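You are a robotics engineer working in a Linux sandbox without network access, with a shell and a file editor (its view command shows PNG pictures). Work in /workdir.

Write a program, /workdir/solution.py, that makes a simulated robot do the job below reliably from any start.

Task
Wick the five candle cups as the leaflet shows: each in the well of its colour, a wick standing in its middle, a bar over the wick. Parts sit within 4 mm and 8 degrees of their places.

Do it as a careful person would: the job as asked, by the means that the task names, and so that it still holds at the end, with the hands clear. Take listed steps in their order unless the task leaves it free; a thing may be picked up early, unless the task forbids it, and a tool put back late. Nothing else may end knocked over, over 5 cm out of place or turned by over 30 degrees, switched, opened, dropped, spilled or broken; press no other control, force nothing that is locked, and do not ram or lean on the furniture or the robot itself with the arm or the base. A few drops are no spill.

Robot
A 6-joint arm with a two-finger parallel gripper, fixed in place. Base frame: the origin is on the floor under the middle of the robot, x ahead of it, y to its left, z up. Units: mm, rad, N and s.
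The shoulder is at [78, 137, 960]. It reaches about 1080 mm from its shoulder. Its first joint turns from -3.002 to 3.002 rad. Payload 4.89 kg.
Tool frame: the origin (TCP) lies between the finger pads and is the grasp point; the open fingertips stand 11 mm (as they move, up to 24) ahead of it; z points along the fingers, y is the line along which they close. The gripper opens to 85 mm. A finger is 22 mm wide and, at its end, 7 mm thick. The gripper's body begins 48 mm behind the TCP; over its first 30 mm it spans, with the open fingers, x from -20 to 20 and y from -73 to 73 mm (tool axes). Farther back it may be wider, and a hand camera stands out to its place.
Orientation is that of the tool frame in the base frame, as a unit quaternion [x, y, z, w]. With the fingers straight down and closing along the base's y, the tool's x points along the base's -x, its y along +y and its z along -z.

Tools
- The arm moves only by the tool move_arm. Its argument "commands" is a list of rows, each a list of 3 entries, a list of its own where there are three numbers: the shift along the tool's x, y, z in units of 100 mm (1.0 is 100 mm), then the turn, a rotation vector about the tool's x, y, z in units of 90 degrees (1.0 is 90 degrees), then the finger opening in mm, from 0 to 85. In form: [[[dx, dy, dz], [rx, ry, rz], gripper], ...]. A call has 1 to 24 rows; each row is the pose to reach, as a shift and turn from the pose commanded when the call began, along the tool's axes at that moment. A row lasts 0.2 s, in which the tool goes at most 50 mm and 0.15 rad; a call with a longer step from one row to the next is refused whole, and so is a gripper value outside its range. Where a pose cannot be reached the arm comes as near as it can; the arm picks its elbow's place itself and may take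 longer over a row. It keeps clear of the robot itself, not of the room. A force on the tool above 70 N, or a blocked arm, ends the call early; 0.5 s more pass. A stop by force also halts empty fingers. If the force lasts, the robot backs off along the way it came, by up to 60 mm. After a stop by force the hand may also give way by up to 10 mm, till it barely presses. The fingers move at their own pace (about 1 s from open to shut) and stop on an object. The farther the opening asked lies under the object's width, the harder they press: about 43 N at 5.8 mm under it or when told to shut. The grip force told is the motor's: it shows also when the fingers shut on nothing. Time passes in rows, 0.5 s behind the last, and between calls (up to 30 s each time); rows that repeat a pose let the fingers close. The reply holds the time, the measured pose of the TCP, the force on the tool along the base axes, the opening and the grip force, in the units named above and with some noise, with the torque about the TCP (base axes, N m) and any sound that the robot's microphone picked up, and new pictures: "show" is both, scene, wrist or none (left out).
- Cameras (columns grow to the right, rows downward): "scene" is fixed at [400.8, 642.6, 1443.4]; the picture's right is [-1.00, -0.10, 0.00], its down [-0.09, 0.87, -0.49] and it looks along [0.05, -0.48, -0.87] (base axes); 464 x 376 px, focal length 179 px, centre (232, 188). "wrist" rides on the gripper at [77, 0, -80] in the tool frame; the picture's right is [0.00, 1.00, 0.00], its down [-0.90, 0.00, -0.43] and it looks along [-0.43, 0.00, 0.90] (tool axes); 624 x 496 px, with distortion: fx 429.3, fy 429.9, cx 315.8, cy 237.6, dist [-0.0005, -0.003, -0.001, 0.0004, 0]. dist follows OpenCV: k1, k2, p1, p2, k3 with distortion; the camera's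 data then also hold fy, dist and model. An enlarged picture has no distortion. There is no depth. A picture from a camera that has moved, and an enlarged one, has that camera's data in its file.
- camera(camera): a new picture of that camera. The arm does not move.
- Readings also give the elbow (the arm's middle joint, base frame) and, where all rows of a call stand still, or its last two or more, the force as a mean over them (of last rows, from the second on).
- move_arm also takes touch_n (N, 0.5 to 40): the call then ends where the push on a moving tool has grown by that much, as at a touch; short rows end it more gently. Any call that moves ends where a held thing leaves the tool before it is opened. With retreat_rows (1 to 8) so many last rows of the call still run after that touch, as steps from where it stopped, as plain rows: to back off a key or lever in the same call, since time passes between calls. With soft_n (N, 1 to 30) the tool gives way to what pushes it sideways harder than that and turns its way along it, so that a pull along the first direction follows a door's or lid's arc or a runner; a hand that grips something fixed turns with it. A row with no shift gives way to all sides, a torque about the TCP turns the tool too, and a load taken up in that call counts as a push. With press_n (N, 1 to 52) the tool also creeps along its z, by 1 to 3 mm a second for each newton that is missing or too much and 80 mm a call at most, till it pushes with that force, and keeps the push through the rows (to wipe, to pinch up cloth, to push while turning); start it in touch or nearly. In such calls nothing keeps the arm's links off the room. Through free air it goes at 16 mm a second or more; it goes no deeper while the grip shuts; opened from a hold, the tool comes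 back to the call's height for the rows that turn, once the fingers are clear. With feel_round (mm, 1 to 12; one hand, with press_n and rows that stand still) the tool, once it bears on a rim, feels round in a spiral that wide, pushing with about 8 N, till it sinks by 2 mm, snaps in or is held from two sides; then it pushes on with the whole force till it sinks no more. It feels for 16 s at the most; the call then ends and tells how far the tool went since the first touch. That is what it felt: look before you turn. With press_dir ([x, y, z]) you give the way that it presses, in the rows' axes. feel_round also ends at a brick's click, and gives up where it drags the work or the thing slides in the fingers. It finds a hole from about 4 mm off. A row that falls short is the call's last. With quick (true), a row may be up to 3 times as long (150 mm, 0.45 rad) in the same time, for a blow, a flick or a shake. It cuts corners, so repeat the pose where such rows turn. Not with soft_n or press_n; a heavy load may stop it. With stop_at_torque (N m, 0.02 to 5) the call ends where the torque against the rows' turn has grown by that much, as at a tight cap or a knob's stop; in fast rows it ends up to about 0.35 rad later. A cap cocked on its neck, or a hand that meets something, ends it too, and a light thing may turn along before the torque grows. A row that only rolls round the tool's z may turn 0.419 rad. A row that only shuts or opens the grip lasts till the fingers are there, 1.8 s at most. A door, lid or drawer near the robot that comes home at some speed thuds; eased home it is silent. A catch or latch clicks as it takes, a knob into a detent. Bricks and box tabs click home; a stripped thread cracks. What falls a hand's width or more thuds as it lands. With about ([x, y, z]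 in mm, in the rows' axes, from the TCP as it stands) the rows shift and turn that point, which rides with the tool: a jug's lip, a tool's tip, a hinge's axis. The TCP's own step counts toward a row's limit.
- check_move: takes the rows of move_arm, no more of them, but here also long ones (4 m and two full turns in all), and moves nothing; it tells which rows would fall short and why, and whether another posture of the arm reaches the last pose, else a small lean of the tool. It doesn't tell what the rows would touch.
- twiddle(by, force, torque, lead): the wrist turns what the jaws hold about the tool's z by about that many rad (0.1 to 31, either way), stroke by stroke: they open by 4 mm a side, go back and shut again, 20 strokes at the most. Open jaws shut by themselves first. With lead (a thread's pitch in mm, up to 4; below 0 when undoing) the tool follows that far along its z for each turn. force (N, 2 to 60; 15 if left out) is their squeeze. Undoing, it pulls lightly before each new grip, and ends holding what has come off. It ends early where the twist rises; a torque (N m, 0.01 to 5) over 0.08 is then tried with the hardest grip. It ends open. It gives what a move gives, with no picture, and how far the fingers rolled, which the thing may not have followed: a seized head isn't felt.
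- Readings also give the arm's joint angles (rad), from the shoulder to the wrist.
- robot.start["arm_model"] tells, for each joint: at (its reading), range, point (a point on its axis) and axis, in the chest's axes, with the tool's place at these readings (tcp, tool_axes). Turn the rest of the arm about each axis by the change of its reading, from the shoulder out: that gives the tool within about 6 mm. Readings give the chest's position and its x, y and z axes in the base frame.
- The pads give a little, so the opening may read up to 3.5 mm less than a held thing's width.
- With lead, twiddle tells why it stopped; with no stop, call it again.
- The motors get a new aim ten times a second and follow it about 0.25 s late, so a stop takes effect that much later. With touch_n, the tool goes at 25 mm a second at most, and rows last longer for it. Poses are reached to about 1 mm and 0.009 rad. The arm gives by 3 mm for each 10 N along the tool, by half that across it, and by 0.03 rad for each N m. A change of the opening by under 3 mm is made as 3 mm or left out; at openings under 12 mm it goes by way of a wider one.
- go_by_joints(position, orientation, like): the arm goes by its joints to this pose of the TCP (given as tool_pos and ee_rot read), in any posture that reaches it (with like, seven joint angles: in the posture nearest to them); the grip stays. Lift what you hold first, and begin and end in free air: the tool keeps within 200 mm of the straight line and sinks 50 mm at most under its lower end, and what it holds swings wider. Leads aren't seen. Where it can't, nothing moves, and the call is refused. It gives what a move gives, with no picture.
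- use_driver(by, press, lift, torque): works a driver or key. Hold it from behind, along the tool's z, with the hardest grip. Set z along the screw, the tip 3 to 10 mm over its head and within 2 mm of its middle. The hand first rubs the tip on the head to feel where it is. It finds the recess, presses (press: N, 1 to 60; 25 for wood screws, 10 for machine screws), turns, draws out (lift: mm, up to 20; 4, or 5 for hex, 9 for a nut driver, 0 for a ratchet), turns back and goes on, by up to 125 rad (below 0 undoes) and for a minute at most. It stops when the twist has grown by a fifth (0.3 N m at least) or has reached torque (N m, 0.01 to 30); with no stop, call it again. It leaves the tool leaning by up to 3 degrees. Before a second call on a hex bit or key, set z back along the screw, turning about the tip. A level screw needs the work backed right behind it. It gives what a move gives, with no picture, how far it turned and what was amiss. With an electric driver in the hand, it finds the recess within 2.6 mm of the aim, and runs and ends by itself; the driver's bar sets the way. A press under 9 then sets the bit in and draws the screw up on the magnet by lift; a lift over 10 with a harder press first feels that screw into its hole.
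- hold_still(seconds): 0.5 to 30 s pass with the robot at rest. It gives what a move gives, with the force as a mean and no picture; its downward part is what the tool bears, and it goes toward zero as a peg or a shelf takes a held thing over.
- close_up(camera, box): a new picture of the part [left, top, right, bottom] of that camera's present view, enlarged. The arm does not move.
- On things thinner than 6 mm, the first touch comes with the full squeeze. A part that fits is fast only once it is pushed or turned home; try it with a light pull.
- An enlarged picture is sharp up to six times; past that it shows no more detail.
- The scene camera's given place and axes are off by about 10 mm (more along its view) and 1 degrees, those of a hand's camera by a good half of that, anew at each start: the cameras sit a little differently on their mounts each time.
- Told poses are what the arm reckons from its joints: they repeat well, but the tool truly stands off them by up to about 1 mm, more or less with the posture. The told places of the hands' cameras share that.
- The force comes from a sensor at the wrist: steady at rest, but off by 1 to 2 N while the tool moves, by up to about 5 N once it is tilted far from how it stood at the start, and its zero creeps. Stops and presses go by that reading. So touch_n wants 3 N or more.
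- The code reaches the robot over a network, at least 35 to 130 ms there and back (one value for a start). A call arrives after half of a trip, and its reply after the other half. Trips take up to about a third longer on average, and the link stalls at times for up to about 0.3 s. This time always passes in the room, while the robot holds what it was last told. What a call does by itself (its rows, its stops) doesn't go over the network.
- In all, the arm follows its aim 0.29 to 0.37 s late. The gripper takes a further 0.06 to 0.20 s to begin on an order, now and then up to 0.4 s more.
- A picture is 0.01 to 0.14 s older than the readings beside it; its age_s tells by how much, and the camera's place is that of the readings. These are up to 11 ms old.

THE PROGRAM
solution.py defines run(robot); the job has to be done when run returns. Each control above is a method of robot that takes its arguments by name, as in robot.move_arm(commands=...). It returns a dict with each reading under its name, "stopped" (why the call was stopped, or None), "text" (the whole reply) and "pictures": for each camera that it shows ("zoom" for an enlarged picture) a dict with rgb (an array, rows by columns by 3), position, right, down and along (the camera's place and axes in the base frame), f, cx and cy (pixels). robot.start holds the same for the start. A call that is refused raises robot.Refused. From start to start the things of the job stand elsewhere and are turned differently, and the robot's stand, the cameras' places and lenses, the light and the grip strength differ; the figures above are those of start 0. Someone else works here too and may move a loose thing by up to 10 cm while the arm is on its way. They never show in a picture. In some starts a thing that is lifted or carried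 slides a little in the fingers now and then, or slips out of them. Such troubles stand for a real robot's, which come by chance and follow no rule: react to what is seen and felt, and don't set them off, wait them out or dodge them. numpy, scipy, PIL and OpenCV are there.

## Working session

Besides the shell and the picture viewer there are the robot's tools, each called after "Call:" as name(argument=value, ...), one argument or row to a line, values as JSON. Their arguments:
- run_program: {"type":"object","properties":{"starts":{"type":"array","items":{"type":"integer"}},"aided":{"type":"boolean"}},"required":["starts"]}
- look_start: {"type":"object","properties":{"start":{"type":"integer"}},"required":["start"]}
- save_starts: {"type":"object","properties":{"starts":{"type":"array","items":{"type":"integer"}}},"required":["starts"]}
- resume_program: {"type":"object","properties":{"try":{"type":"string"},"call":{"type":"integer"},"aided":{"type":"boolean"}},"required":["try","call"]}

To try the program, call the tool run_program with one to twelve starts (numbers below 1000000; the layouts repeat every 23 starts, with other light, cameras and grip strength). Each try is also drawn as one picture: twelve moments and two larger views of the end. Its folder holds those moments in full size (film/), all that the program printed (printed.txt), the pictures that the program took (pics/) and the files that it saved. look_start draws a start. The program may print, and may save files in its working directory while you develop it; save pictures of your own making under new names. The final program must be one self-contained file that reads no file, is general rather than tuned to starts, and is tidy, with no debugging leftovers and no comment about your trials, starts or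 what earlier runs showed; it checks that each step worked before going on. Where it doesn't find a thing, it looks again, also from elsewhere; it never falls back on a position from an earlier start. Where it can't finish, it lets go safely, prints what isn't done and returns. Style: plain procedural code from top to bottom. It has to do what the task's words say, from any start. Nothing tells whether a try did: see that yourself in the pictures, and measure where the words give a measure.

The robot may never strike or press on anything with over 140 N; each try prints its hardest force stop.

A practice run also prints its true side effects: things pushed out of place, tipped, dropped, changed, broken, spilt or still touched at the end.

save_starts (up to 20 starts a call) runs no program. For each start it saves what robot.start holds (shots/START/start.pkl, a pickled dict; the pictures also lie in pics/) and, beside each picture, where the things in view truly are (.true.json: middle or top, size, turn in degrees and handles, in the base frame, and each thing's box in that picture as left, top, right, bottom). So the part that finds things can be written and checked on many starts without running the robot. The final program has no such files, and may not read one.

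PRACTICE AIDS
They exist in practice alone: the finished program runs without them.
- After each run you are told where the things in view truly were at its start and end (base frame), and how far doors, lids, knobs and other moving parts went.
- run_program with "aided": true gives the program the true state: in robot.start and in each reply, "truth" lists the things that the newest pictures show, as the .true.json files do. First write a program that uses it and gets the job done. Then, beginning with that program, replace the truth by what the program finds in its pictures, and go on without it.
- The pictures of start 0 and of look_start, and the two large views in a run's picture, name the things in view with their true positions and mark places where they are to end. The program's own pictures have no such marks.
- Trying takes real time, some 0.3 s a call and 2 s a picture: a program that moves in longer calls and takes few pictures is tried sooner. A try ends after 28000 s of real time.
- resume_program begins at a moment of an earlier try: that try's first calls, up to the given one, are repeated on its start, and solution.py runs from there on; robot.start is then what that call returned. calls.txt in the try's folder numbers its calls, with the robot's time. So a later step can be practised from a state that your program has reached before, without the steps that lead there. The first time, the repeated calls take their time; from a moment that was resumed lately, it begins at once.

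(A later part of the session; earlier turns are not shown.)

View /workdir/tmp/v.png

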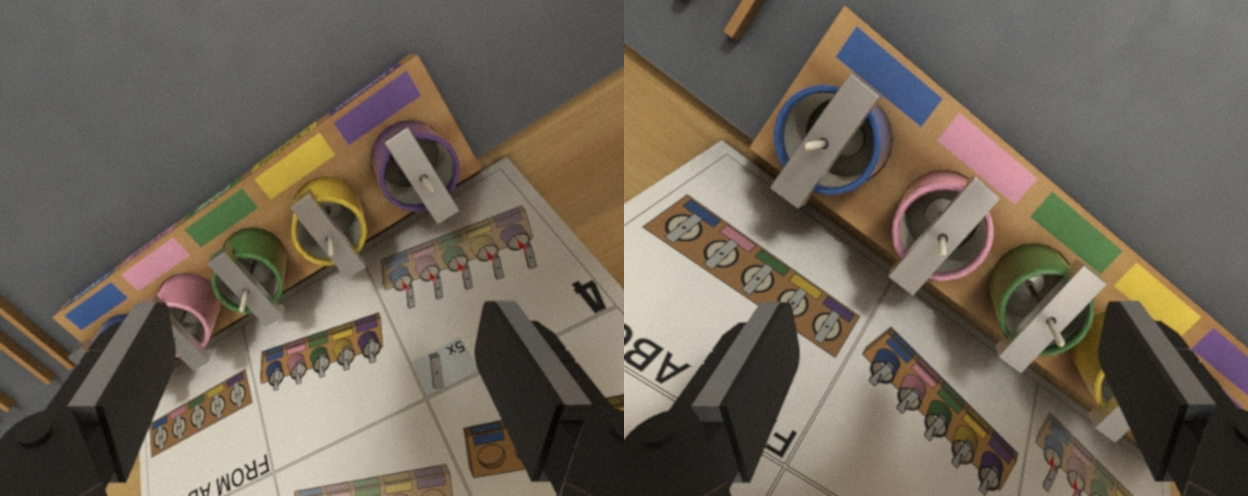

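View /workdir/tmp/v2.png

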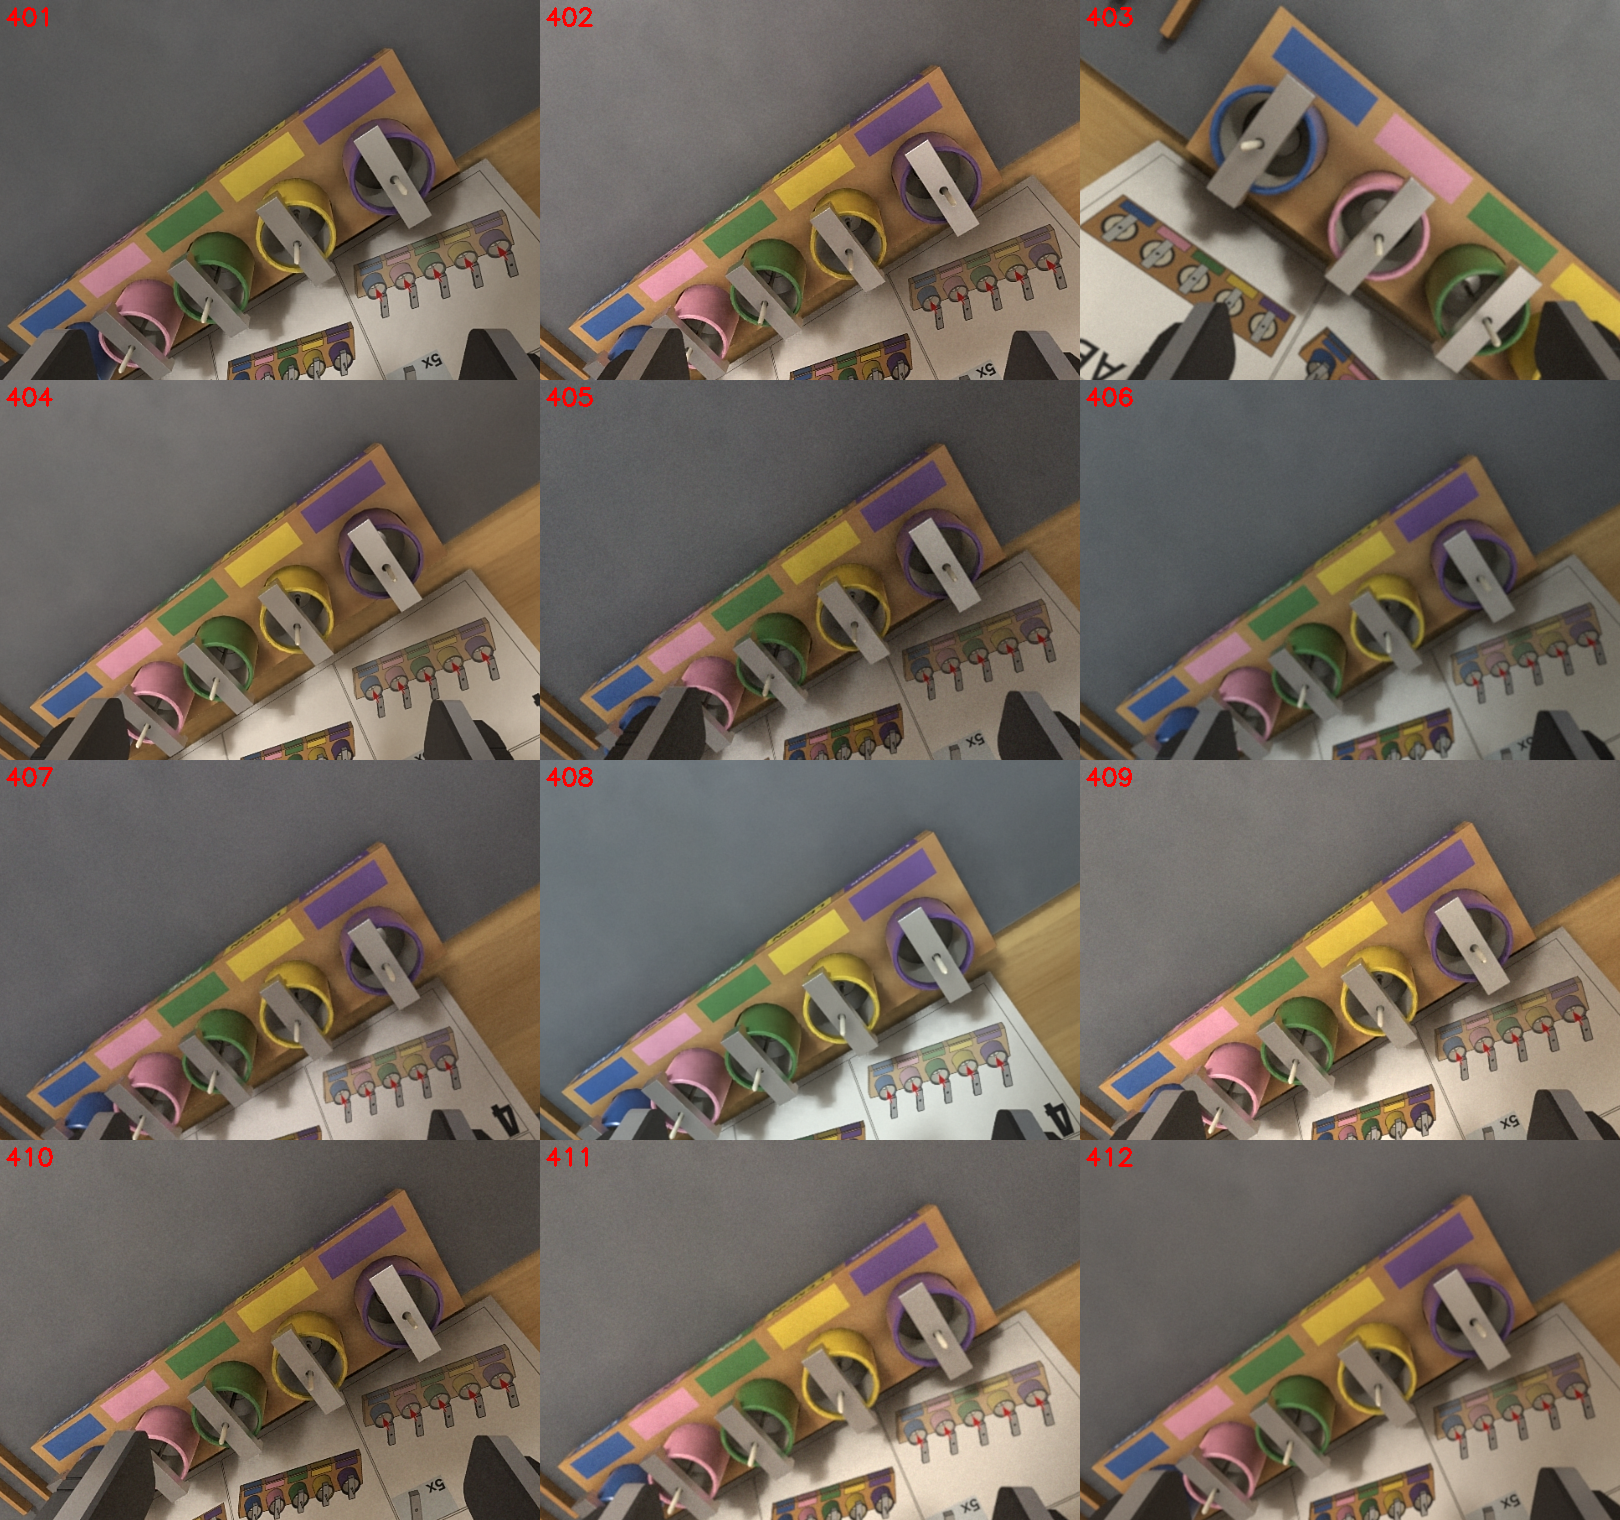

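Call:
run_program(
  starts=[413,414,415,416,417,418,419,420,421,422,423],
)

```text
start 413: the program ran to its end; ended at 812 s after 246 calls; force stops 0; side effects: none; picture: runs/042_start413/film.png
truly, at the start (base frame, mm): pouring jig middle [391.0, 730.0, 762.0], turned 0.0 degrees; candle cup middle [6.0, 581.0, 776.0], turned -60.0 degrees; tabbed wick middle [528.0, 516.0, 789.0], turned -129.0 degrees; centring bar middle [640.0, 614.0, 763.0], turned 0.0 degrees; candle cup middle [367.0, 571.0, 776.0], turned 139.0 degrees; tabbed wick middle [629.0, 501.0, 789.0], turned 0.0 degrees; centring bar middle [740.0, 613.0, 763.0], turned 0.0 degrees; candle cup middle [186.0, 635.0, 776.0], turned -38.0 degrees; tabbed wick middle [689.0, 501.0, 789.0], turned 0.0 degrees; centring bar middle [640.0, 664.0, 763.0], turned 0.0 degrees; candle cup middle [281.0, 544.0, 776.0], turned -123.0 degrees; tabbed wick middle [599.0, 556.0, 789.0], turned 0.0 degrees; centring bar middle [740.0, 663.0, 763.0], turned 0.0 degrees; candle cup middle [26.0, 676.0, 776.0], turned -86.0 degrees; tabbed wick middle [659.0, 556.0, 789.0], turned 0.0 degrees; centring bar middle [679.0, 745.0, 757.0], turned -10.0 degrees
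truly, at the end (base frame, mm): pouring jig middle [391.0, 730.0, 762.0], turned 0.0 degrees; candle cup middle [246.0, 739.0, 790.0], turned -111.0 degrees; tabbed wick middle [246.0, 740.0, 809.0], turned -99.0 degrees; centring bar middle [319.0, 738.0, 820.0], turned 90.0 degrees; candle cup middle [319.0, 739.0, 790.0], turned 108.0 degrees; tabbed wick middle [462.0, 738.0, 809.0], turned 79.0 degrees; centring bar middle [462.0, 738.0, 820.0], turned 90.0 degrees; candle cup middle [391.0, 739.0, 790.0], turned -88.0 degrees; tabbed wick middle [533.0, 737.0, 809.0], turned 120.0 degrees; centring bar middle [246.0, 739.0, 820.0], turned 90.0 degrees; candle cup middle [462.0, 737.0, 790.0], turned -150.0 degrees; tabbed wick middle [319.0, 739.0, 809.0], turned 30.0 degrees; centring bar middle [391.0, 738.0, 820.0], turned 90.0 degrees; candle cup middle [534.0, 737.0, 790.0], turned -147.0 degrees; tabbed wick middle [391.0, 739.0, 809.0], turned 30.0 degrees; centring bar middle [534.0, 738.0, 820.0], turned -91.0 degrees
Looking again: a cup isn't where it was

start 414: the program ran to its end; ended at 440 s after 189 calls; force stops 0; side effects: none; picture: runs/042_start414/film.png
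truly, at the start (base frame, mm): pouring jig middle [405.0, 684.0, 762.0], turned 0.0 degrees; candle cup middle [72.0, 578.0, 776.0], turned -108.0 degrees; centring bar middle [654.0, 581.0, 763.0], turned 0.0 degrees; candle cup middle [94.0, 417.0, 773.0], turned -155.0 degrees; candle cup middle [210.0, 570.0, 776.0], turned 0.0 degrees; centring bar middle [639.0, 709.0, 755.0], turned 5.0 degrees; candle cup middle [318.0, 415.0, 772.0], turned 144.0 degrees; centring bar middle [764.0, 715.0, 753.0], turned -106.0 degrees; candle cup middle [449.0, 454.0, 776.0], turned -80.0 degrees; centring bar middle [655.0, 670.0, 763.0], turned 0.0 degrees
truly, at the end (base frame, mm): pouring jig middle [405.0, 684.0, 762.0], turned 0.0 degrees; candle cup middle [261.0, 691.0, 790.0], turned -119.0 degrees; tabbed wick middle [548.0, 692.0, 809.0], turned -148.0 degrees; centring bar middle [333.0, 692.0, 820.0], turned 90.0 degrees; candle cup middle [333.0, 692.0, 790.0], turned 164.0 degrees; tabbed wick middle [405.0, 691.0, 809.0], turned 19.0 degrees; centring bar middle [477.0, 690.0, 820.0], turned 90.0 degrees; candle cup middle [405.0, 691.0, 790.0], turned -40.0 degrees; tabbed wick middle [478.0, 691.0, 809.0], turned 28.0 degrees; centring bar middle [405.0, 691.0, 820.0], turned -89.0 degrees; candle cup middle [477.0, 691.0, 790.0], turned 132.0 degrees; tabbed wick middle [261.0, 691.0, 809.0], turned -114.0 degrees; centring bar middle [549.0, 693.0, 820.0], turned -91.0 degrees; candle cup middle [548.0, 692.0, 790.0], turned -99.0 degrees; tabbed wick middle [333.0, 692.0, 809.0], turned 29.0 degrees; centring bar middle [262.0, 690.0, 820.0], turned 90.0 degrees

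start 415: the program ran to its end; ended at 460 s after 206 calls; force stops 0; side effects: none; picture: runs/042_start415/film.png
truly, at the start (base frame, mm): pouring jig middle [301.0, 719.0, 762.0], turned -179.0 degrees; candle cup middle [221.0, 555.0, 776.0], turned 161.0 degrees; tabbed wick middle [440.0, 431.0, 780.0], turned -19.0 degrees; centring bar middle [536.0, 611.0, 763.0], turned 28.0 degrees; candle cup middle [-10.0, 526.0, 776.0], turned 90.0 degrees; tabbed wick middle [545.0, 507.0, 789.0], turned 0.0 degrees; centring bar middle [675.0, 626.0, 763.0], turned 24.0 degrees; candle cup middle [22.0, 636.0, 776.0], turned 46.0 degrees; tabbed wick middle [605.0, 507.0, 789.0], turned 0.0 degrees; centring bar middle [636.0, 753.0, 755.0], turned -8.0 degrees; candle cup middle [-64.0, 644.0, 776.0], turned -156.0 degrees; tabbed wick middle [515.0, 562.0, 789.0], turned 0.0 degrees; centring bar middle [635.0, 686.0, 763.0], turned 176.0 degrees; candle cup middle [331.0, 521.0, 776.0], turned 52.0 degrees; tabbed wick middle [575.0, 562.0, 789.0], turned 0.0 degrees; centring bar middle [563.0, 757.0, 755.0], turned 71.0 degrees
truly, at the end (base frame, mm): pouring jig middle [301.0, 719.0, 762.0], turned -179.0 degrees; candle cup middle [445.0, 713.0, 790.0], turned 124.0 degrees; tabbed wick middle [445.0, 714.0, 809.0], turned 12.0 degrees; centring bar middle [157.0, 708.0, 820.0], turned 91.0 degrees; candle cup middle [373.0, 712.0, 790.0], turned 32.0 degrees; tabbed wick middle [302.0, 712.0, 809.0], turned 30.0 degrees; centring bar middle [373.0, 713.0, 820.0], turned 91.0 degrees; candle cup middle [302.0, 711.0, 790.0], turned -13.0 degrees; tabbed wick middle [373.0, 713.0, 809.0], turned 32.0 degrees; centring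 bar middle [445.0, 713.0, 820.0], turned 91.0 degrees; candle cup middle [229.0, 711.0, 790.0], turned -146.0 degrees; tabbed wick middle [157.0, 708.0, 809.0], turned 31.0 degrees; centring bar middle [228.0, 710.0, 820.0], turned -89.0 degrees; candle cup middle [157.0, 708.0, 790.0], turned 80.0 degrees; tabbed wick middle [229.0, 711.0, 809.0], turned 30.0 degrees; centring bar middle [302.0, 711.0, 820.0], turned 90.0 degrees
Looking again: stopped in row 5: the held thing left the tool; the commanded pose is now the measured one
Looking again: stopped in row 5: the held thing left the tool; the commanded pose is now the measured one

start 416: the program ran to its end; ended at 479 s after 205 calls; force stops 0; side effects: none; picture: runs/042_start416/film.png
truly, at the start (base frame, mm): pouring jig middle [208.0, 723.0, 762.0], turned 0.0 degrees; candle cup middle [-128.0, 659.0, 776.0], turned 52.0 degrees; tabbed wick middle [421.0, 442.0, 780.0], turned -171.0 degrees; centring bar middle [458.0, 610.0, 763.0], turned 0.0 degrees; candle cup middle [249.0, 527.0, 776.0], turned 41.0 degrees; tabbed wick middle [438.0, 499.0, 789.0], turned 64.0 degrees; centring bar middle [558.0, 611.0, 763.0], turned 0.0 degrees; candle cup middle [39.0, 614.0, 776.0], turned -146.0 degrees; tabbed wick middle [509.0, 497.0, 789.0], turned 0.0 degrees; centring bar middle [458.0, 660.0, 763.0], turned 0.0 degrees; candle cup middle [18.0, 503.0, 776.0], turned -31.0 degrees; tabbed wick middle [419.0, 552.0, 789.0], turned 0.0 degrees; centring bar middle [540.0, 742.0, 755.0], turned -21.0 degrees; candle cup middle [-164.0, 554.0, 776.0], turned -72.0 degrees; tabbed wick middle [479.0, 552.0, 789.0], turned 0.0 degrees; centring bar middle [469.0,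 761.0, 752.0], turned -112.0 degrees
truly, at the end (base frame, mm): pouring jig middle [208.0, 723.0, 762.0], turned 0.0 degrees; candle cup middle [63.0, 729.0, 790.0], turned 42.0 degrees; tabbed wick middle [351.0, 732.0, 809.0], turned -150.0 degrees; centring bar middle [136.0, 730.0, 820.0], turned 91.0 degrees; candle cup middle [136.0, 730.0, 790.0], turned 82.0 degrees; tabbed wick middle [208.0, 731.0, 809.0], turned 93.0 degrees; centring bar middle [279.0, 730.0, 820.0], turned 91.0 degrees; candle cup middle [208.0, 730.0, 790.0], turned -125.0 degrees; tabbed wick middle [279.0, 731.0, 809.0], turned 20.0 degrees; centring bar middle [63.0, 731.0, 820.0], turned 90.0 degrees; candle cup middle [280.0, 731.0, 790.0], turned -11.0 degrees; tabbed wick middle [63.0, 730.0, 809.0], turned 41.0 degrees; centring bar middle [351.0, 731.0, 820.0], turned -90.0 degrees; candle cup middle [351.0, 731.0, 790.0], turned -152.0 degrees; tabbed wick middle [136.0, 731.0, 809.0], turned 30.0 degrees; centring bar middle [208.0, 730.0, 820.0], turned -89.0 degrees
truly, parts that move: small shipping carton back bottom flap turns from 90 (shut) to 0 (open) degrees: 0 at the start, 0 to 0 on the way, 0 at the end; small shipping carton left bottom flap turns from 90 (shut) to 0 (open) degrees: 0 at the start, 0 to 0 on the way, 0 at the end
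Looking again: a cup isn't where it was

start 417: the program ran to its end; ended at 452 s after 193 calls; force stops 0; side effects: none; picture: runs/042_start417/film.png
truly, at the start (base frame, mm): pouring jig middle [205.0, 684.0, 762.0], turned 0.0 degrees; candle cup middle [-23.0, 447.0, 776.0], turned 81.0 degrees; tabbed wick middle [297.0, 388.0, 780.0], turned 173.0 degrees; centring bar middle [428.0, 585.0, 761.0], turned 48.0 degrees; candle cup middle [-61.0, 572.0, 776.0], turned -63.0 degrees; tabbed wick middle [445.0, 457.0, 789.0], turned 0.0 degrees; centring bar middle [555.0, 570.0, 763.0], turned 0.0 degrees; candle cup middle [-169.0, 564.0, 776.0], turned 39.0 degrees; tabbed wick middle [533.0, 456.0, 789.0], turned 147.0 degrees; centring bar middle [490.0, 735.0, 752.0], turned -145.0 degrees; candle cup middle [-137.0, 476.0, 776.0], turned -119.0 degrees; tabbed wick middle [415.0, 512.0, 789.0], turned 0.0 degrees; centring bar middle [555.0, 608.0, 763.0], turned -165.0 degrees; candle cup middle [173.0, 475.0, 776.0], turned 165.0 degrees; tabbed wick middle [475.0, 512.0, 789.0], turned 0.0 degrees; centring bar middle [455.0, 670.0, 763.0], turned 0.0 degrees
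truly, at the end (base frame, mm): pouring jig middle [205.0, 684.0, 762.0], turned 0.0 degrees; candle cup middle [61.0, 692.0, 790.0], turned 81.0 degrees; tabbed wick middle [348.0, 692.0, 809.0], turned -167.0 degrees; centring bar middle [132.0, 693.0, 820.0], turned 90.0 degrees; candle cup middle [133.0, 692.0, 790.0], turned -53.0 degrees; tabbed wick middle [205.0, 693.0, 809.0], turned 30.0 degrees; centring bar middle [277.0, 692.0, 820.0], turned 90.0 degrees; candle cup middle [205.0, 692.0, 790.0], turned 39.0 degrees; tabbed wick middle [277.0, 693.0, 809.0], turned 176.0 degrees; centring bar middle [349.0, 692.0, 820.0], turned -90.0 degrees; candle cup middle [277.0, 692.0, 790.0], turned -119.0 degrees; tabbed wick middle [60.0, 693.0, 809.0], turned 40.0 degrees; centring bar middle [206.0, 692.0, 820.0], turned -89.0 degrees; candle cup middle [349.0, 692.0, 790.0], turned 125.0 degrees; tabbed wick middle [132.0, 693.0, 809.0], turned 28.0 degrees; centring bar middle [60.0, 692.0, 820.0], turned 90.0 degrees

start 418: the program ran to its end; ended at 450 s after 185 calls; force stops 0; side effects: none; picture: runs/042_start418/film.png
truly, at the start (base frame, mm): pouring jig middle [186.0, 674.0, 762.0], turned 0.0 degrees; candle cup middle [-80.0, 467.0, 776.0], turned 3.0 degrees; centring bar middle [436.0, 560.0, 763.0], turned 0.0 degrees; candle cup middle [-192.0, 429.0, 776.0], turned 125.0 degrees; tabbed wick middle [426.0, 447.0, 789.0], turned 0.0 degrees; centring bar middle [536.0, 560.0, 763.0], turned 0.0 degrees; candle cup middle [218.0, 445.0, 776.0], turned 172.0 degrees; tabbed wick middle [486.0, 447.0, 789.0], turned 0.0 degrees; centring bar middle [436.0, 610.0, 763.0], turned 0.0 degrees; candle cup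 middle [-180.0, 606.0, 776.0], turned -104.0 degrees; tabbed wick middle [396.0, 502.0, 789.0], turned 0.0 degrees; centring bar middle [573.0, 673.0, 755.0], turned 100.0 degrees; candle cup middle [-9.0, 563.0, 776.0], turned 129.0 degrees; tabbed wick middle [456.0, 502.0, 789.0], turned 0.0 degrees; centring bar middle [498.0, 713.0, 755.0], turned -147.0 degrees
truly, at the end (base frame, mm): pouring jig middle [186.0, 674.0, 762.0], turned 0.0 degrees; candle cup middle [42.0, 682.0, 790.0], turned -4.0 degrees; tabbed wick middle [113.0, 683.0, 809.0], turned 6.0 degrees; centring bar middle [114.0, 682.0, 820.0], turned 90.0 degrees; candle cup middle [114.0, 683.0, 790.0], turned 125.0 degrees; tabbed wick middle [258.0, 683.0, 809.0], turned 20.0 degrees; centring bar middle [186.0, 683.0, 820.0], turned 90.0 degrees; candle cup middle [186.0, 683.0, 790.0], turned -136.0 degrees; tabbed wick middle [330.0, 682.0, 809.0], turned 30.0 degrees; centring bar middle [43.0, 683.0, 820.0], turned 90.0 degrees; candle cup middle [258.0, 682.0, 790.0], turned -102.0 degrees; tabbed wick middle [42.0, 683.0, 809.0], turned 38.0 degrees; centring bar middle [330.0, 681.0, 820.0], turned 90.0 degrees; candle cup middle [330.0, 682.0, 790.0], turned 65.0 degrees; tabbed wick middle [186.0, 683.0, 809.0], turned 29.0 degrees; centring bar middle [258.0, 682.0, 820.0], turned -90.0 degrees

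start 419: the program ran to its end; ended at 447 s after 192 calls; force stops 0; side effects: none; picture: runs/042_start419/film.png
truly, at the start (base frame, mm): pouring jig middle [205.0, 684.0, 762.0], turned 0.0 degrees; candle cup middle [-47.0, 563.0, 776.0], turned -170.0 degrees; tabbed wick middle [309.0, 391.0, 780.0], turned 136.0 degrees; centring bar middle [455.0, 570.0, 763.0], turned 0.0 degrees; candle cup middle [-179.0, 518.0, 776.0], turned 143.0 degrees; tabbed wick middle [445.0, 457.0, 789.0], turned 0.0 degrees; centring bar middle [555.0, 570.0, 763.0], turned 0.0 degrees; candle cup middle [8.0, 441.0, 776.0], turned 106.0 degrees; tabbed wick middle [505.0, 457.0, 789.0], turned 0.0 degrees; centring bar middle [455.0, 620.0, 763.0], turned 0.0 degrees; candle cup middle [-160.0, 423.0, 774.0], turned -165.0 degrees; tabbed wick middle [415.0, 537.0, 789.0], turned -1.0 degrees; centring bar middle [624.0, 636.0, 752.0], turned -33.0 degrees; candle cup middle [158.0, 490.0, 776.0], turned 77.0 degrees; tabbed wick middle [475.0, 512.0, 789.0], turned 0.0 degrees; centring bar middle [487.0, 681.0, 761.0], turned 153.0 degrees
truly, at the end (base frame, mm): pouring jig middle [205.0, 684.0, 762.0], turned 0.0 degrees; candle cup middle [62.0, 691.0, 790.0], turned -179.0 degrees; tabbed wick middle [349.0, 693.0, 809.0], turned 157.0 degrees; centring bar middle [133.0, 692.0, 820.0], turned 90.0 degrees; candle cup middle [133.0, 692.0, 790.0], turned 133.0 degrees; tabbed wick middle [205.0, 692.0, 809.0], turned 30.0 degrees; centring bar middle [278.0, 692.0, 820.0], turned 90.0 degrees; candle cup middle [205.0, 692.0, 790.0], turned 126.0 degrees; tabbed wick middle [279.0, 692.0, 809.0], turned 30.0 degrees; centring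 bar middle [62.0, 692.0, 820.0], turned 90.0 degrees; candle cup middle [278.0, 692.0, 790.0], turned 144.0 degrees; tabbed wick middle [62.0, 692.0, 809.0], turned 40.0 degrees; centring bar middle [349.0, 692.0, 820.0], turned -90.0 degrees; candle cup middle [349.0, 692.0, 790.0], turned 38.0 degrees; tabbed wick middle [133.0, 692.0, 809.0], turned 30.0 degrees; centring bar middle [205.0, 692.0, 820.0], turned 90.0 degrees
Looking again: a cup isn't where it was

start 420: the program ran to its end; ended at 479 s after 200 calls; force stops 0; side effects: none; picture: runs/042_start420/film.png
truly, at the start (base frame, mm): pouring jig middle [205.0, 684.0, 762.0], turned 0.0 degrees; candle cup middle [-107.0, 520.0, 776.0], turned 86.0 degrees; centring bar middle [455.0, 570.0, 763.0], turned 0.0 degrees; candle cup middle [109.0, 418.0, 773.0], turned 152.0 degrees; tabbed wick middle [445.0, 457.0, 789.0], turned 0.0 degrees; centring bar middle [555.0, 570.0, 763.0], turned 0.0 degrees; candle cup middle [245.0, 469.0, 776.0], turned 173.0 degrees; tabbed wick middle [505.0, 457.0, 789.0], turned 0.0 degrees; centring bar middle [455.0, 620.0, 763.0], turned 0.0 degrees; candle cup middle [-177.0, 522.0, 776.0], turned 1.0 degrees; tabbed wick middle [415.0, 512.0, 789.0], turned 0.0 degrees; centring bar middle [616.0, 663.0, 755.0], turned -59.0 degrees; candle cup middle [126.0, 550.0, 776.0], turned 120.0 degrees; tabbed wick middle [475.0, 512.0, 789.0], turned 0.0 degrees; centring bar middle [495.0, 689.0, 757.0], turned -53.0 degrees; candle board middle [205.0, 585.0, 750.0], turned 0.0 degrees
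truly, at the end (base frame, mm): pouring jig middle [205.0, 684.0, 762.0], turned 0.0 degrees; candle cup middle [61.0, 692.0, 790.0], turned 65.0 degrees; tabbed wick middle [350.0, 694.0, 809.0], turned -130.0 degrees; centring bar middle [133.0, 693.0, 820.0], turned 90.0 degrees; candle cup middle [133.0, 693.0, 790.0], turned -158.0 degrees; tabbed wick middle [205.0, 694.0, 809.0], turned 29.0 degrees; centring bar middle [205.0, 693.0, 820.0], turned 90.0 degrees; candle cup middle [205.0, 693.0, 790.0], turned -137.0 degrees; tabbed wick middle [278.0, 693.0, 809.0], turned 30.0 degrees; centring bar middle [61.0, 693.0, 820.0], turned 90.0 degrees; candle cup middle [278.0, 692.0, 790.0], turned 1.0 degrees; tabbed wick middle [60.0, 693.0, 809.0], turned 40.0 degrees; centring bar middle [277.0, 692.0, 820.0], turned -90.0 degrees; candle cup middle [348.0, 693.0, 790.0], turned 70.0 degrees; tabbed wick middle [133.0, 693.0, 809.0], turned 30.0 degrees; centring bar middle [351.0, 693.0, 820.0], turned 93.0 degrees
truly, parts that move: small shipping carton left bottom flap turns from 90 (shut) to 0 (open) degrees: 0 at the start, 0 to 0 on the way, 0 at the end; small shipping carton back bottom flap turns from 90 (shut) to 0 (open) degrees: 0 at the start, 0 to 0 on the way, 0 at the end

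start 421: the program ran to its end; ended at 554 s after 223 calls; force stops 0; side effects: none; picture: runs/042_start421/film.png
truly, at the start (base frame, mm): pouring jig middle [355.0, 684.0, 762.0], turned 0.0 degrees; candle cup middle [46.0, 613.0, 776.0], turned 3.0 degrees; tabbed wick middle [476.0, 378.0, 746.0], turned 23.0 degrees; centring bar middle [605.0, 570.0, 763.0], turned 0.0 degrees; candle cup middle [280.0, 480.0, 776.0], turned -27.0 degrees; tabbed wick middle [595.0, 457.0, 789.0], turned 0.0 degrees; centring bar middle [705.0, 570.0, 763.0], turned 0.0 degrees; candle cup middle [214.0, 582.0, 776.0], turned 95.0 degrees; tabbed wick middle [655.0, 457.0, 789.0], turned 0.0 degrees; centring bar middle [646.0, 745.0, 751.0], turned -63.0 degrees; candle cup middle [33.0, 463.0, 776.0], turned -60.0 degrees; tabbed wick middle [565.0, 512.0, 789.0], turned 0.0 degrees; centring bar middle [728.0, 717.0, 755.0], turned -170.0 degrees; candle cup middle [134.0, 444.0, 776.0], turned 98.0 degrees; tabbed wick middle [625.0, 512.0, 789.0], turned 0.0 degrees; centring bar middle [630.0, 623.0, 762.0], turned -10.0 degrees
truly, at the end (base frame, mm): pouring jig middle [355.0, 684.0, 762.0], turned 0.0 degrees; candle cup middle [211.0, 693.0, 790.0], turned -6.0 degrees; tabbed wick middle [499.0, 693.0, 809.0], turned 106.0 degrees; centring bar middle [498.0, 692.0, 820.0], turned 90.0 degrees; candle cup middle [283.0, 692.0, 790.0], turned 25.0 degrees; tabbed wick middle [355.0, 692.0, 809.0], turned 31.0 degrees; centring bar middle [283.0, 691.0, 820.0], turned 90.0 degrees; candle cup middle [355.0, 692.0, 790.0], turned 55.0 degrees; tabbed wick middle [426.0, 692.0, 809.0], turned 20.0 degrees; centring bar middle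 [355.0, 691.0, 820.0], turned -90.0 degrees; candle cup middle [427.0, 692.0, 790.0], turned -119.0 degrees; tabbed wick middle [211.0, 693.0, 809.0], turned 40.0 degrees; centring bar middle [427.0, 691.0, 820.0], turned -90.0 degrees; candle cup middle [499.0, 692.0, 790.0], turned 61.0 degrees; tabbed wick middle [283.0, 692.0, 809.0], turned 7.0 degrees; centring bar middle [212.0, 693.0, 820.0], turned 90.0 degrees
Looking again: stopped in row 5: the held thing left the tool; the commanded pose is now the measured one

start 422: the program ran to its end; ended at 434 s after 187 calls; force stops 0; side effects: none; picture: runs/042_start422/film.png
truly, at the start (base frame, mm): pouring jig middle [305.0, 684.0, 762.0], turned 0.0 degrees; candle cup middle [-60.0, 554.0, 776.0], turned -97.0 degrees; tabbed wick middle [384.0, 409.0, 780.0], turned 151.0 degrees; centring bar middle [555.0, 570.0, 763.0], turned 0.0 degrees; candle cup middle [133.0, 558.0, 776.0], turned -132.0 degrees; tabbed wick middle [532.0, 472.0, 789.0], turned 80.0 degrees; centring bar middle [655.0, 570.0, 763.0], turned 0.0 degrees; candle cup middle [273.0, 521.0, 776.0], turned 146.0 degrees; tabbed wick middle [632.0, 450.0, 789.0], turned 134.0 degrees; centring bar middle [555.0, 620.0, 763.0], turned 0.0 degrees; candle cup middle [15.0, 485.0, 776.0], turned 0.0 degrees; tabbed wick middle [515.0, 512.0, 789.0], turned 0.0 degrees; centring bar middle [655.0, 620.0, 763.0], turned 0.0 degrees; candle cup middle [43.0, 566.0, 776.0], turned 126.0 degrees; tabbed wick middle [560.0, 531.0, 789.0], turned 111.0 degrees; centring bar middle [644.0, 739.0, 751.0], turned 157.0 degrees
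truly, at the end (base frame, mm): pouring jig middle [305.0, 684.0, 762.0], turned 0.0 degrees; candle cup middle [161.0, 692.0, 790.0], turned -117.0 degrees; tabbed wick middle [376.0, 692.0, 809.0], turned 170.0 degrees; centring bar middle [233.0, 691.0, 820.0], turned 90.0 degrees; candle cup middle [233.0, 691.0, 790.0], turned -102.0 degrees; tabbed wick middle [305.0, 693.0, 809.0], turned 110.0 degrees; centring bar middle [377.0, 692.0, 820.0], turned 90.0 degrees; candle cup middle [305.0, 692.0, 790.0], turned 117.0 degrees; tabbed wick middle [448.0, 693.0, 809.0], turned 154.0 degrees; centring bar middle [162.0, 691.0, 820.0], turned 90.0 degrees; candle cup middle [377.0, 691.0, 790.0], turned -60.0 degrees; tabbed wick middle [161.0, 692.0, 809.0], turned 30.0 degrees; centring bar middle [306.0, 692.0, 820.0], turned 90.0 degrees; candle cup middle [448.0, 692.0, 790.0], turned 65.0 degrees; tabbed wick middle [233.0, 692.0, 809.0], turned 149.0 degrees; centring bar middle [448.0, 692.0, 820.0], turned 91.0 degrees

start 423: the program ran to its end; ended at 488 s after 202 calls; force stops 0; side effects: none; picture: runs/042_start423/film.png
truly, at the start (base frame, mm): pouring jig middle [205.0, 684.0, 762.0], turned 0.0 degrees; candle cup middle [-9.0, 568.0, 776.0], turned 88.0 degrees; tabbed wick middle [376.0, 374.0, 780.0], turned 42.0 degrees; centring bar middle [455.0, 570.0, 763.0], turned 0.0 degrees; candle cup middle [142.0, 485.0, 776.0], turned -156.0 degrees; tabbed wick middle [445.0, 457.0, 789.0], turned 0.0 degrees; centring bar middle [555.0, 570.0, 763.0], turned 0.0 degrees; candle cup middle [-102.0, 437.0, 776.0], turned 81.0 degrees; tabbed wick middle [531.0, 451.0, 789.0], turned -20.0 degrees; centring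 bar middle [455.0, 620.0, 763.0], turned 0.0 degrees; candle cup middle [-5.0, 471.0, 776.0], turned -145.0 degrees; tabbed wick middle [415.0, 512.0, 789.0], turned 0.0 degrees; centring bar middle [582.0, 711.0, 757.0], turned 116.0 degrees; candle cup middle [-147.0, 598.0, 776.0], turned -78.0 degrees; tabbed wick middle [475.0, 512.0, 789.0], turned 0.0 degrees; centring bar middle [465.0, 733.0, 755.0], turned -12.0 degrees
truly, at the end (base frame, mm): pouring jig middle [205.0, 684.0, 762.0], turned 0.0 degrees; candle cup middle [61.0, 692.0, 790.0], turned 88.0 degrees; tabbed wick middle [349.0, 692.0, 809.0], turned 72.0 degrees; centring bar middle [133.0, 692.0, 820.0], turned 90.0 degrees; candle cup middle [133.0, 692.0, 790.0], turned -116.0 degrees; tabbed wick middle [205.0, 692.0, 809.0], turned 30.0 degrees; centring bar middle [277.0, 693.0, 820.0], turned 89.0 degrees; candle cup middle [205.0, 691.0, 790.0], turned 91.0 degrees; tabbed wick middle [276.0, 693.0, 809.0], turned 11.0 degrees; centring bar middle [61.0, 692.0, 820.0], turned 90.0 degrees; candle cup middle [277.0, 692.0, 790.0], turned -125.0 degrees; tabbed wick middle [61.0, 692.0, 809.0], turned 37.0 degrees; centring bar middle [349.0, 692.0, 820.0], turned -90.0 degrees; candle cup middle [349.0, 692.0, 790.0], turned -157.0 degrees; tabbed wick middle [133.0, 692.0, 809.0], turned 30.0 degrees; centring bar middle [205.0, 692.0, 820.0], turned -90.0 degrees
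```

```bash
cd /workdir && cmp solution.py tmp/final_v12.py && echo same && wc -l solution.py && python -c "import ast;ast.parse(open('solution.py').read());print('parses')" && grep -nE "open\(|pickle|truth|imwrite|\.save\(" solution.py | head; ls runs | tail -15; ls runs/042_start413 ; ls runs/042_start413/pics | tail -5; for s in 413 414 415 416 417 418 419 420 421 422 423; do echo "== $s"; tail -4 runs/042_start$s/printed.txt; done
```

```text
same
1902 solution.py
parses
041_start409
041_start410
041_start411
041_start412
042_start413
042_start414
042_start415
042_start416
042_start417
042_start418
042_start419
042_start420
042_start421
042_start422
042_start423
calls.txt
film
film.png
pics
printed.txt
solution.py
283_wrist.png
284_wrist.json
284_wrist.png
285_wrist.json
285_wrist.png
== 413
Looking again: a cup isn't where it was
== 414
== 415
Looking again: stopped in row 5: the held thing left the tool; the commanded pose is now the measured one
Looking again: stopped in row 5: the held thing left the tool; the commanded pose is now the measured one
== 416
Looking again: a cup isn't where it was
== 417
== 418
== 419
Looking again: a cup isn't where it was
== 420
== 421
Looking again: stopped in row 5: the held thing left the tool; the commanded pose is now the measured one
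== 422
== 423
```

```bash
cd /workdir && python - <<'E'
from PIL import Image, ImageDraw
import glob
W,H=468,372
m=Image.new('RGB',(W*4,H*3))
for i,s in enumerate(range(413,424)):
    f=sorted(glob.glob(f'runs/042_start{s}/pics/*_wrist.png'))[-1]
    im=Image.open(f).convert('RGB').resize((W,H))
    ImageDraw.Draw(im).text((5,5),str(s),fill=(255,255,0))
    m.paste(im,((i%4)*W,(i//4)*H))
m.save('tmp/montage_042_last.png')
E
```

```text
(no output)
```

View /workdir/tmp/montage_042_last.png

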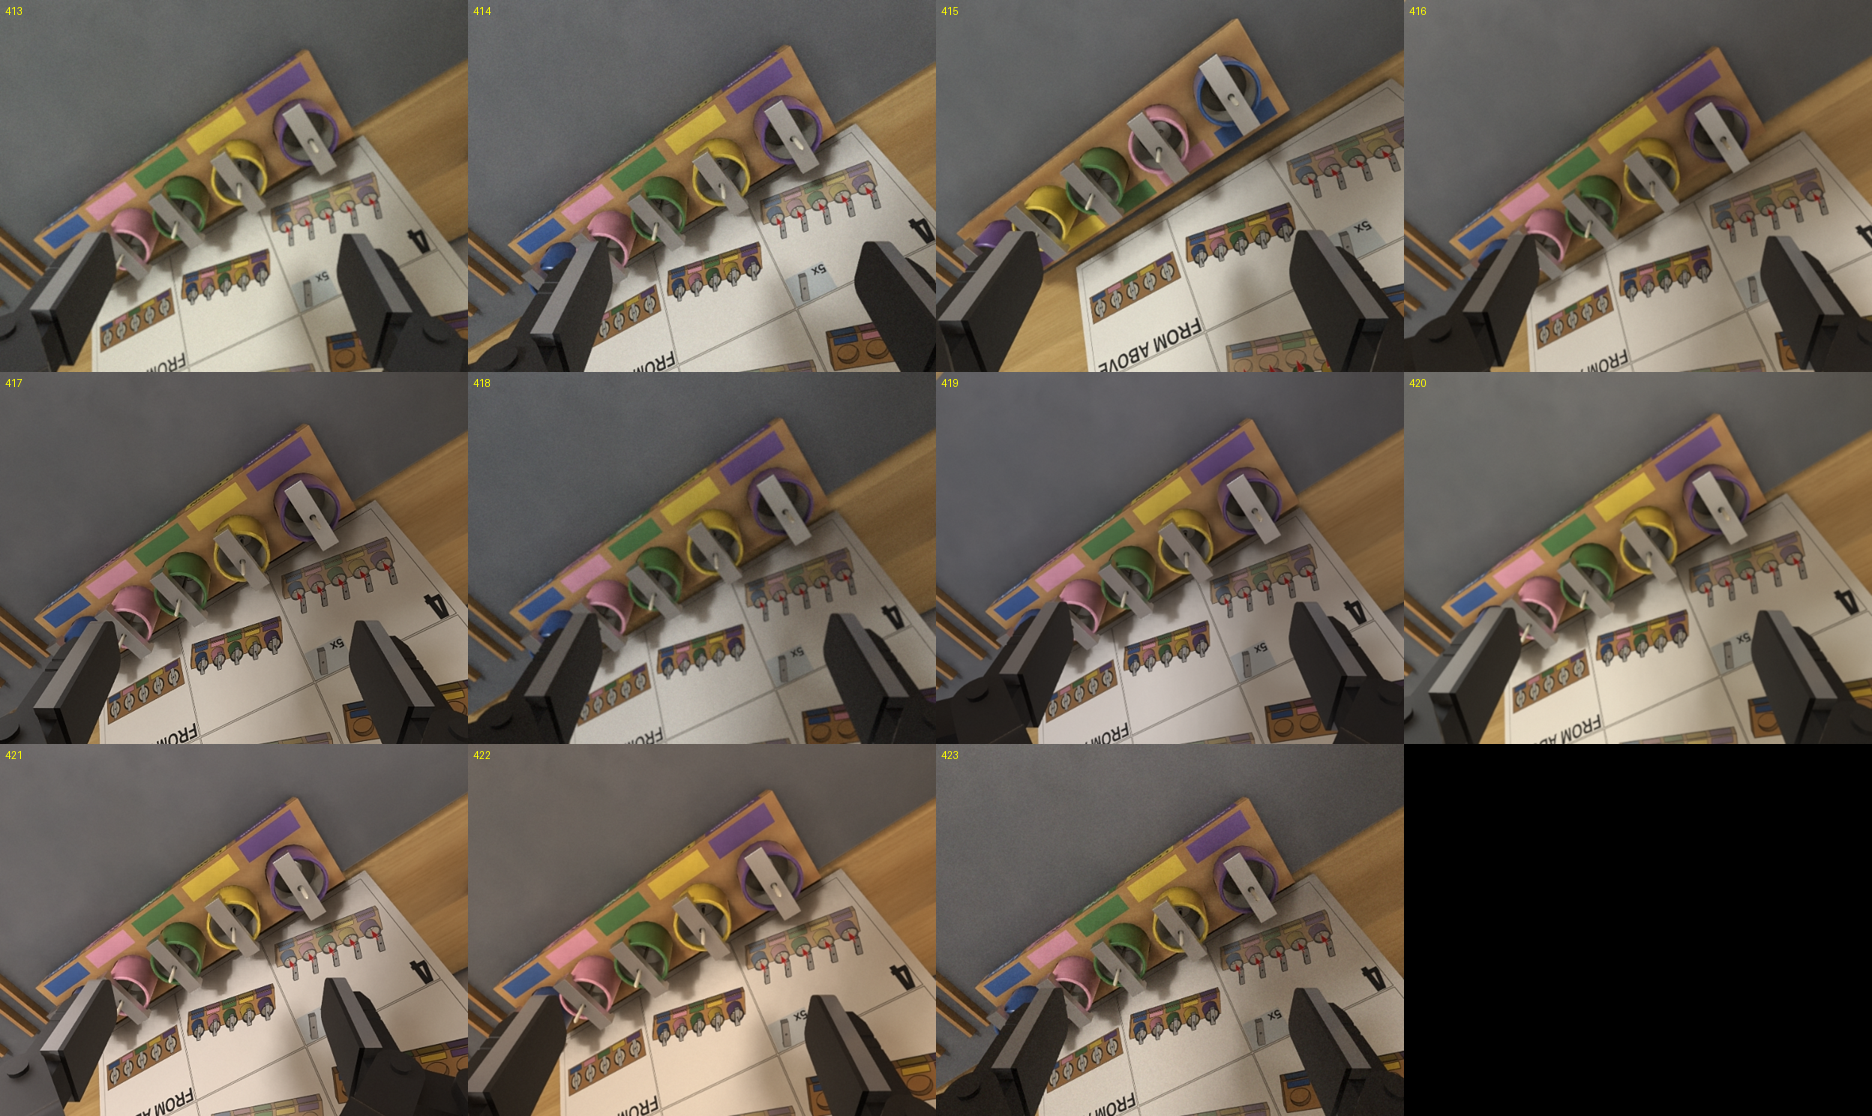

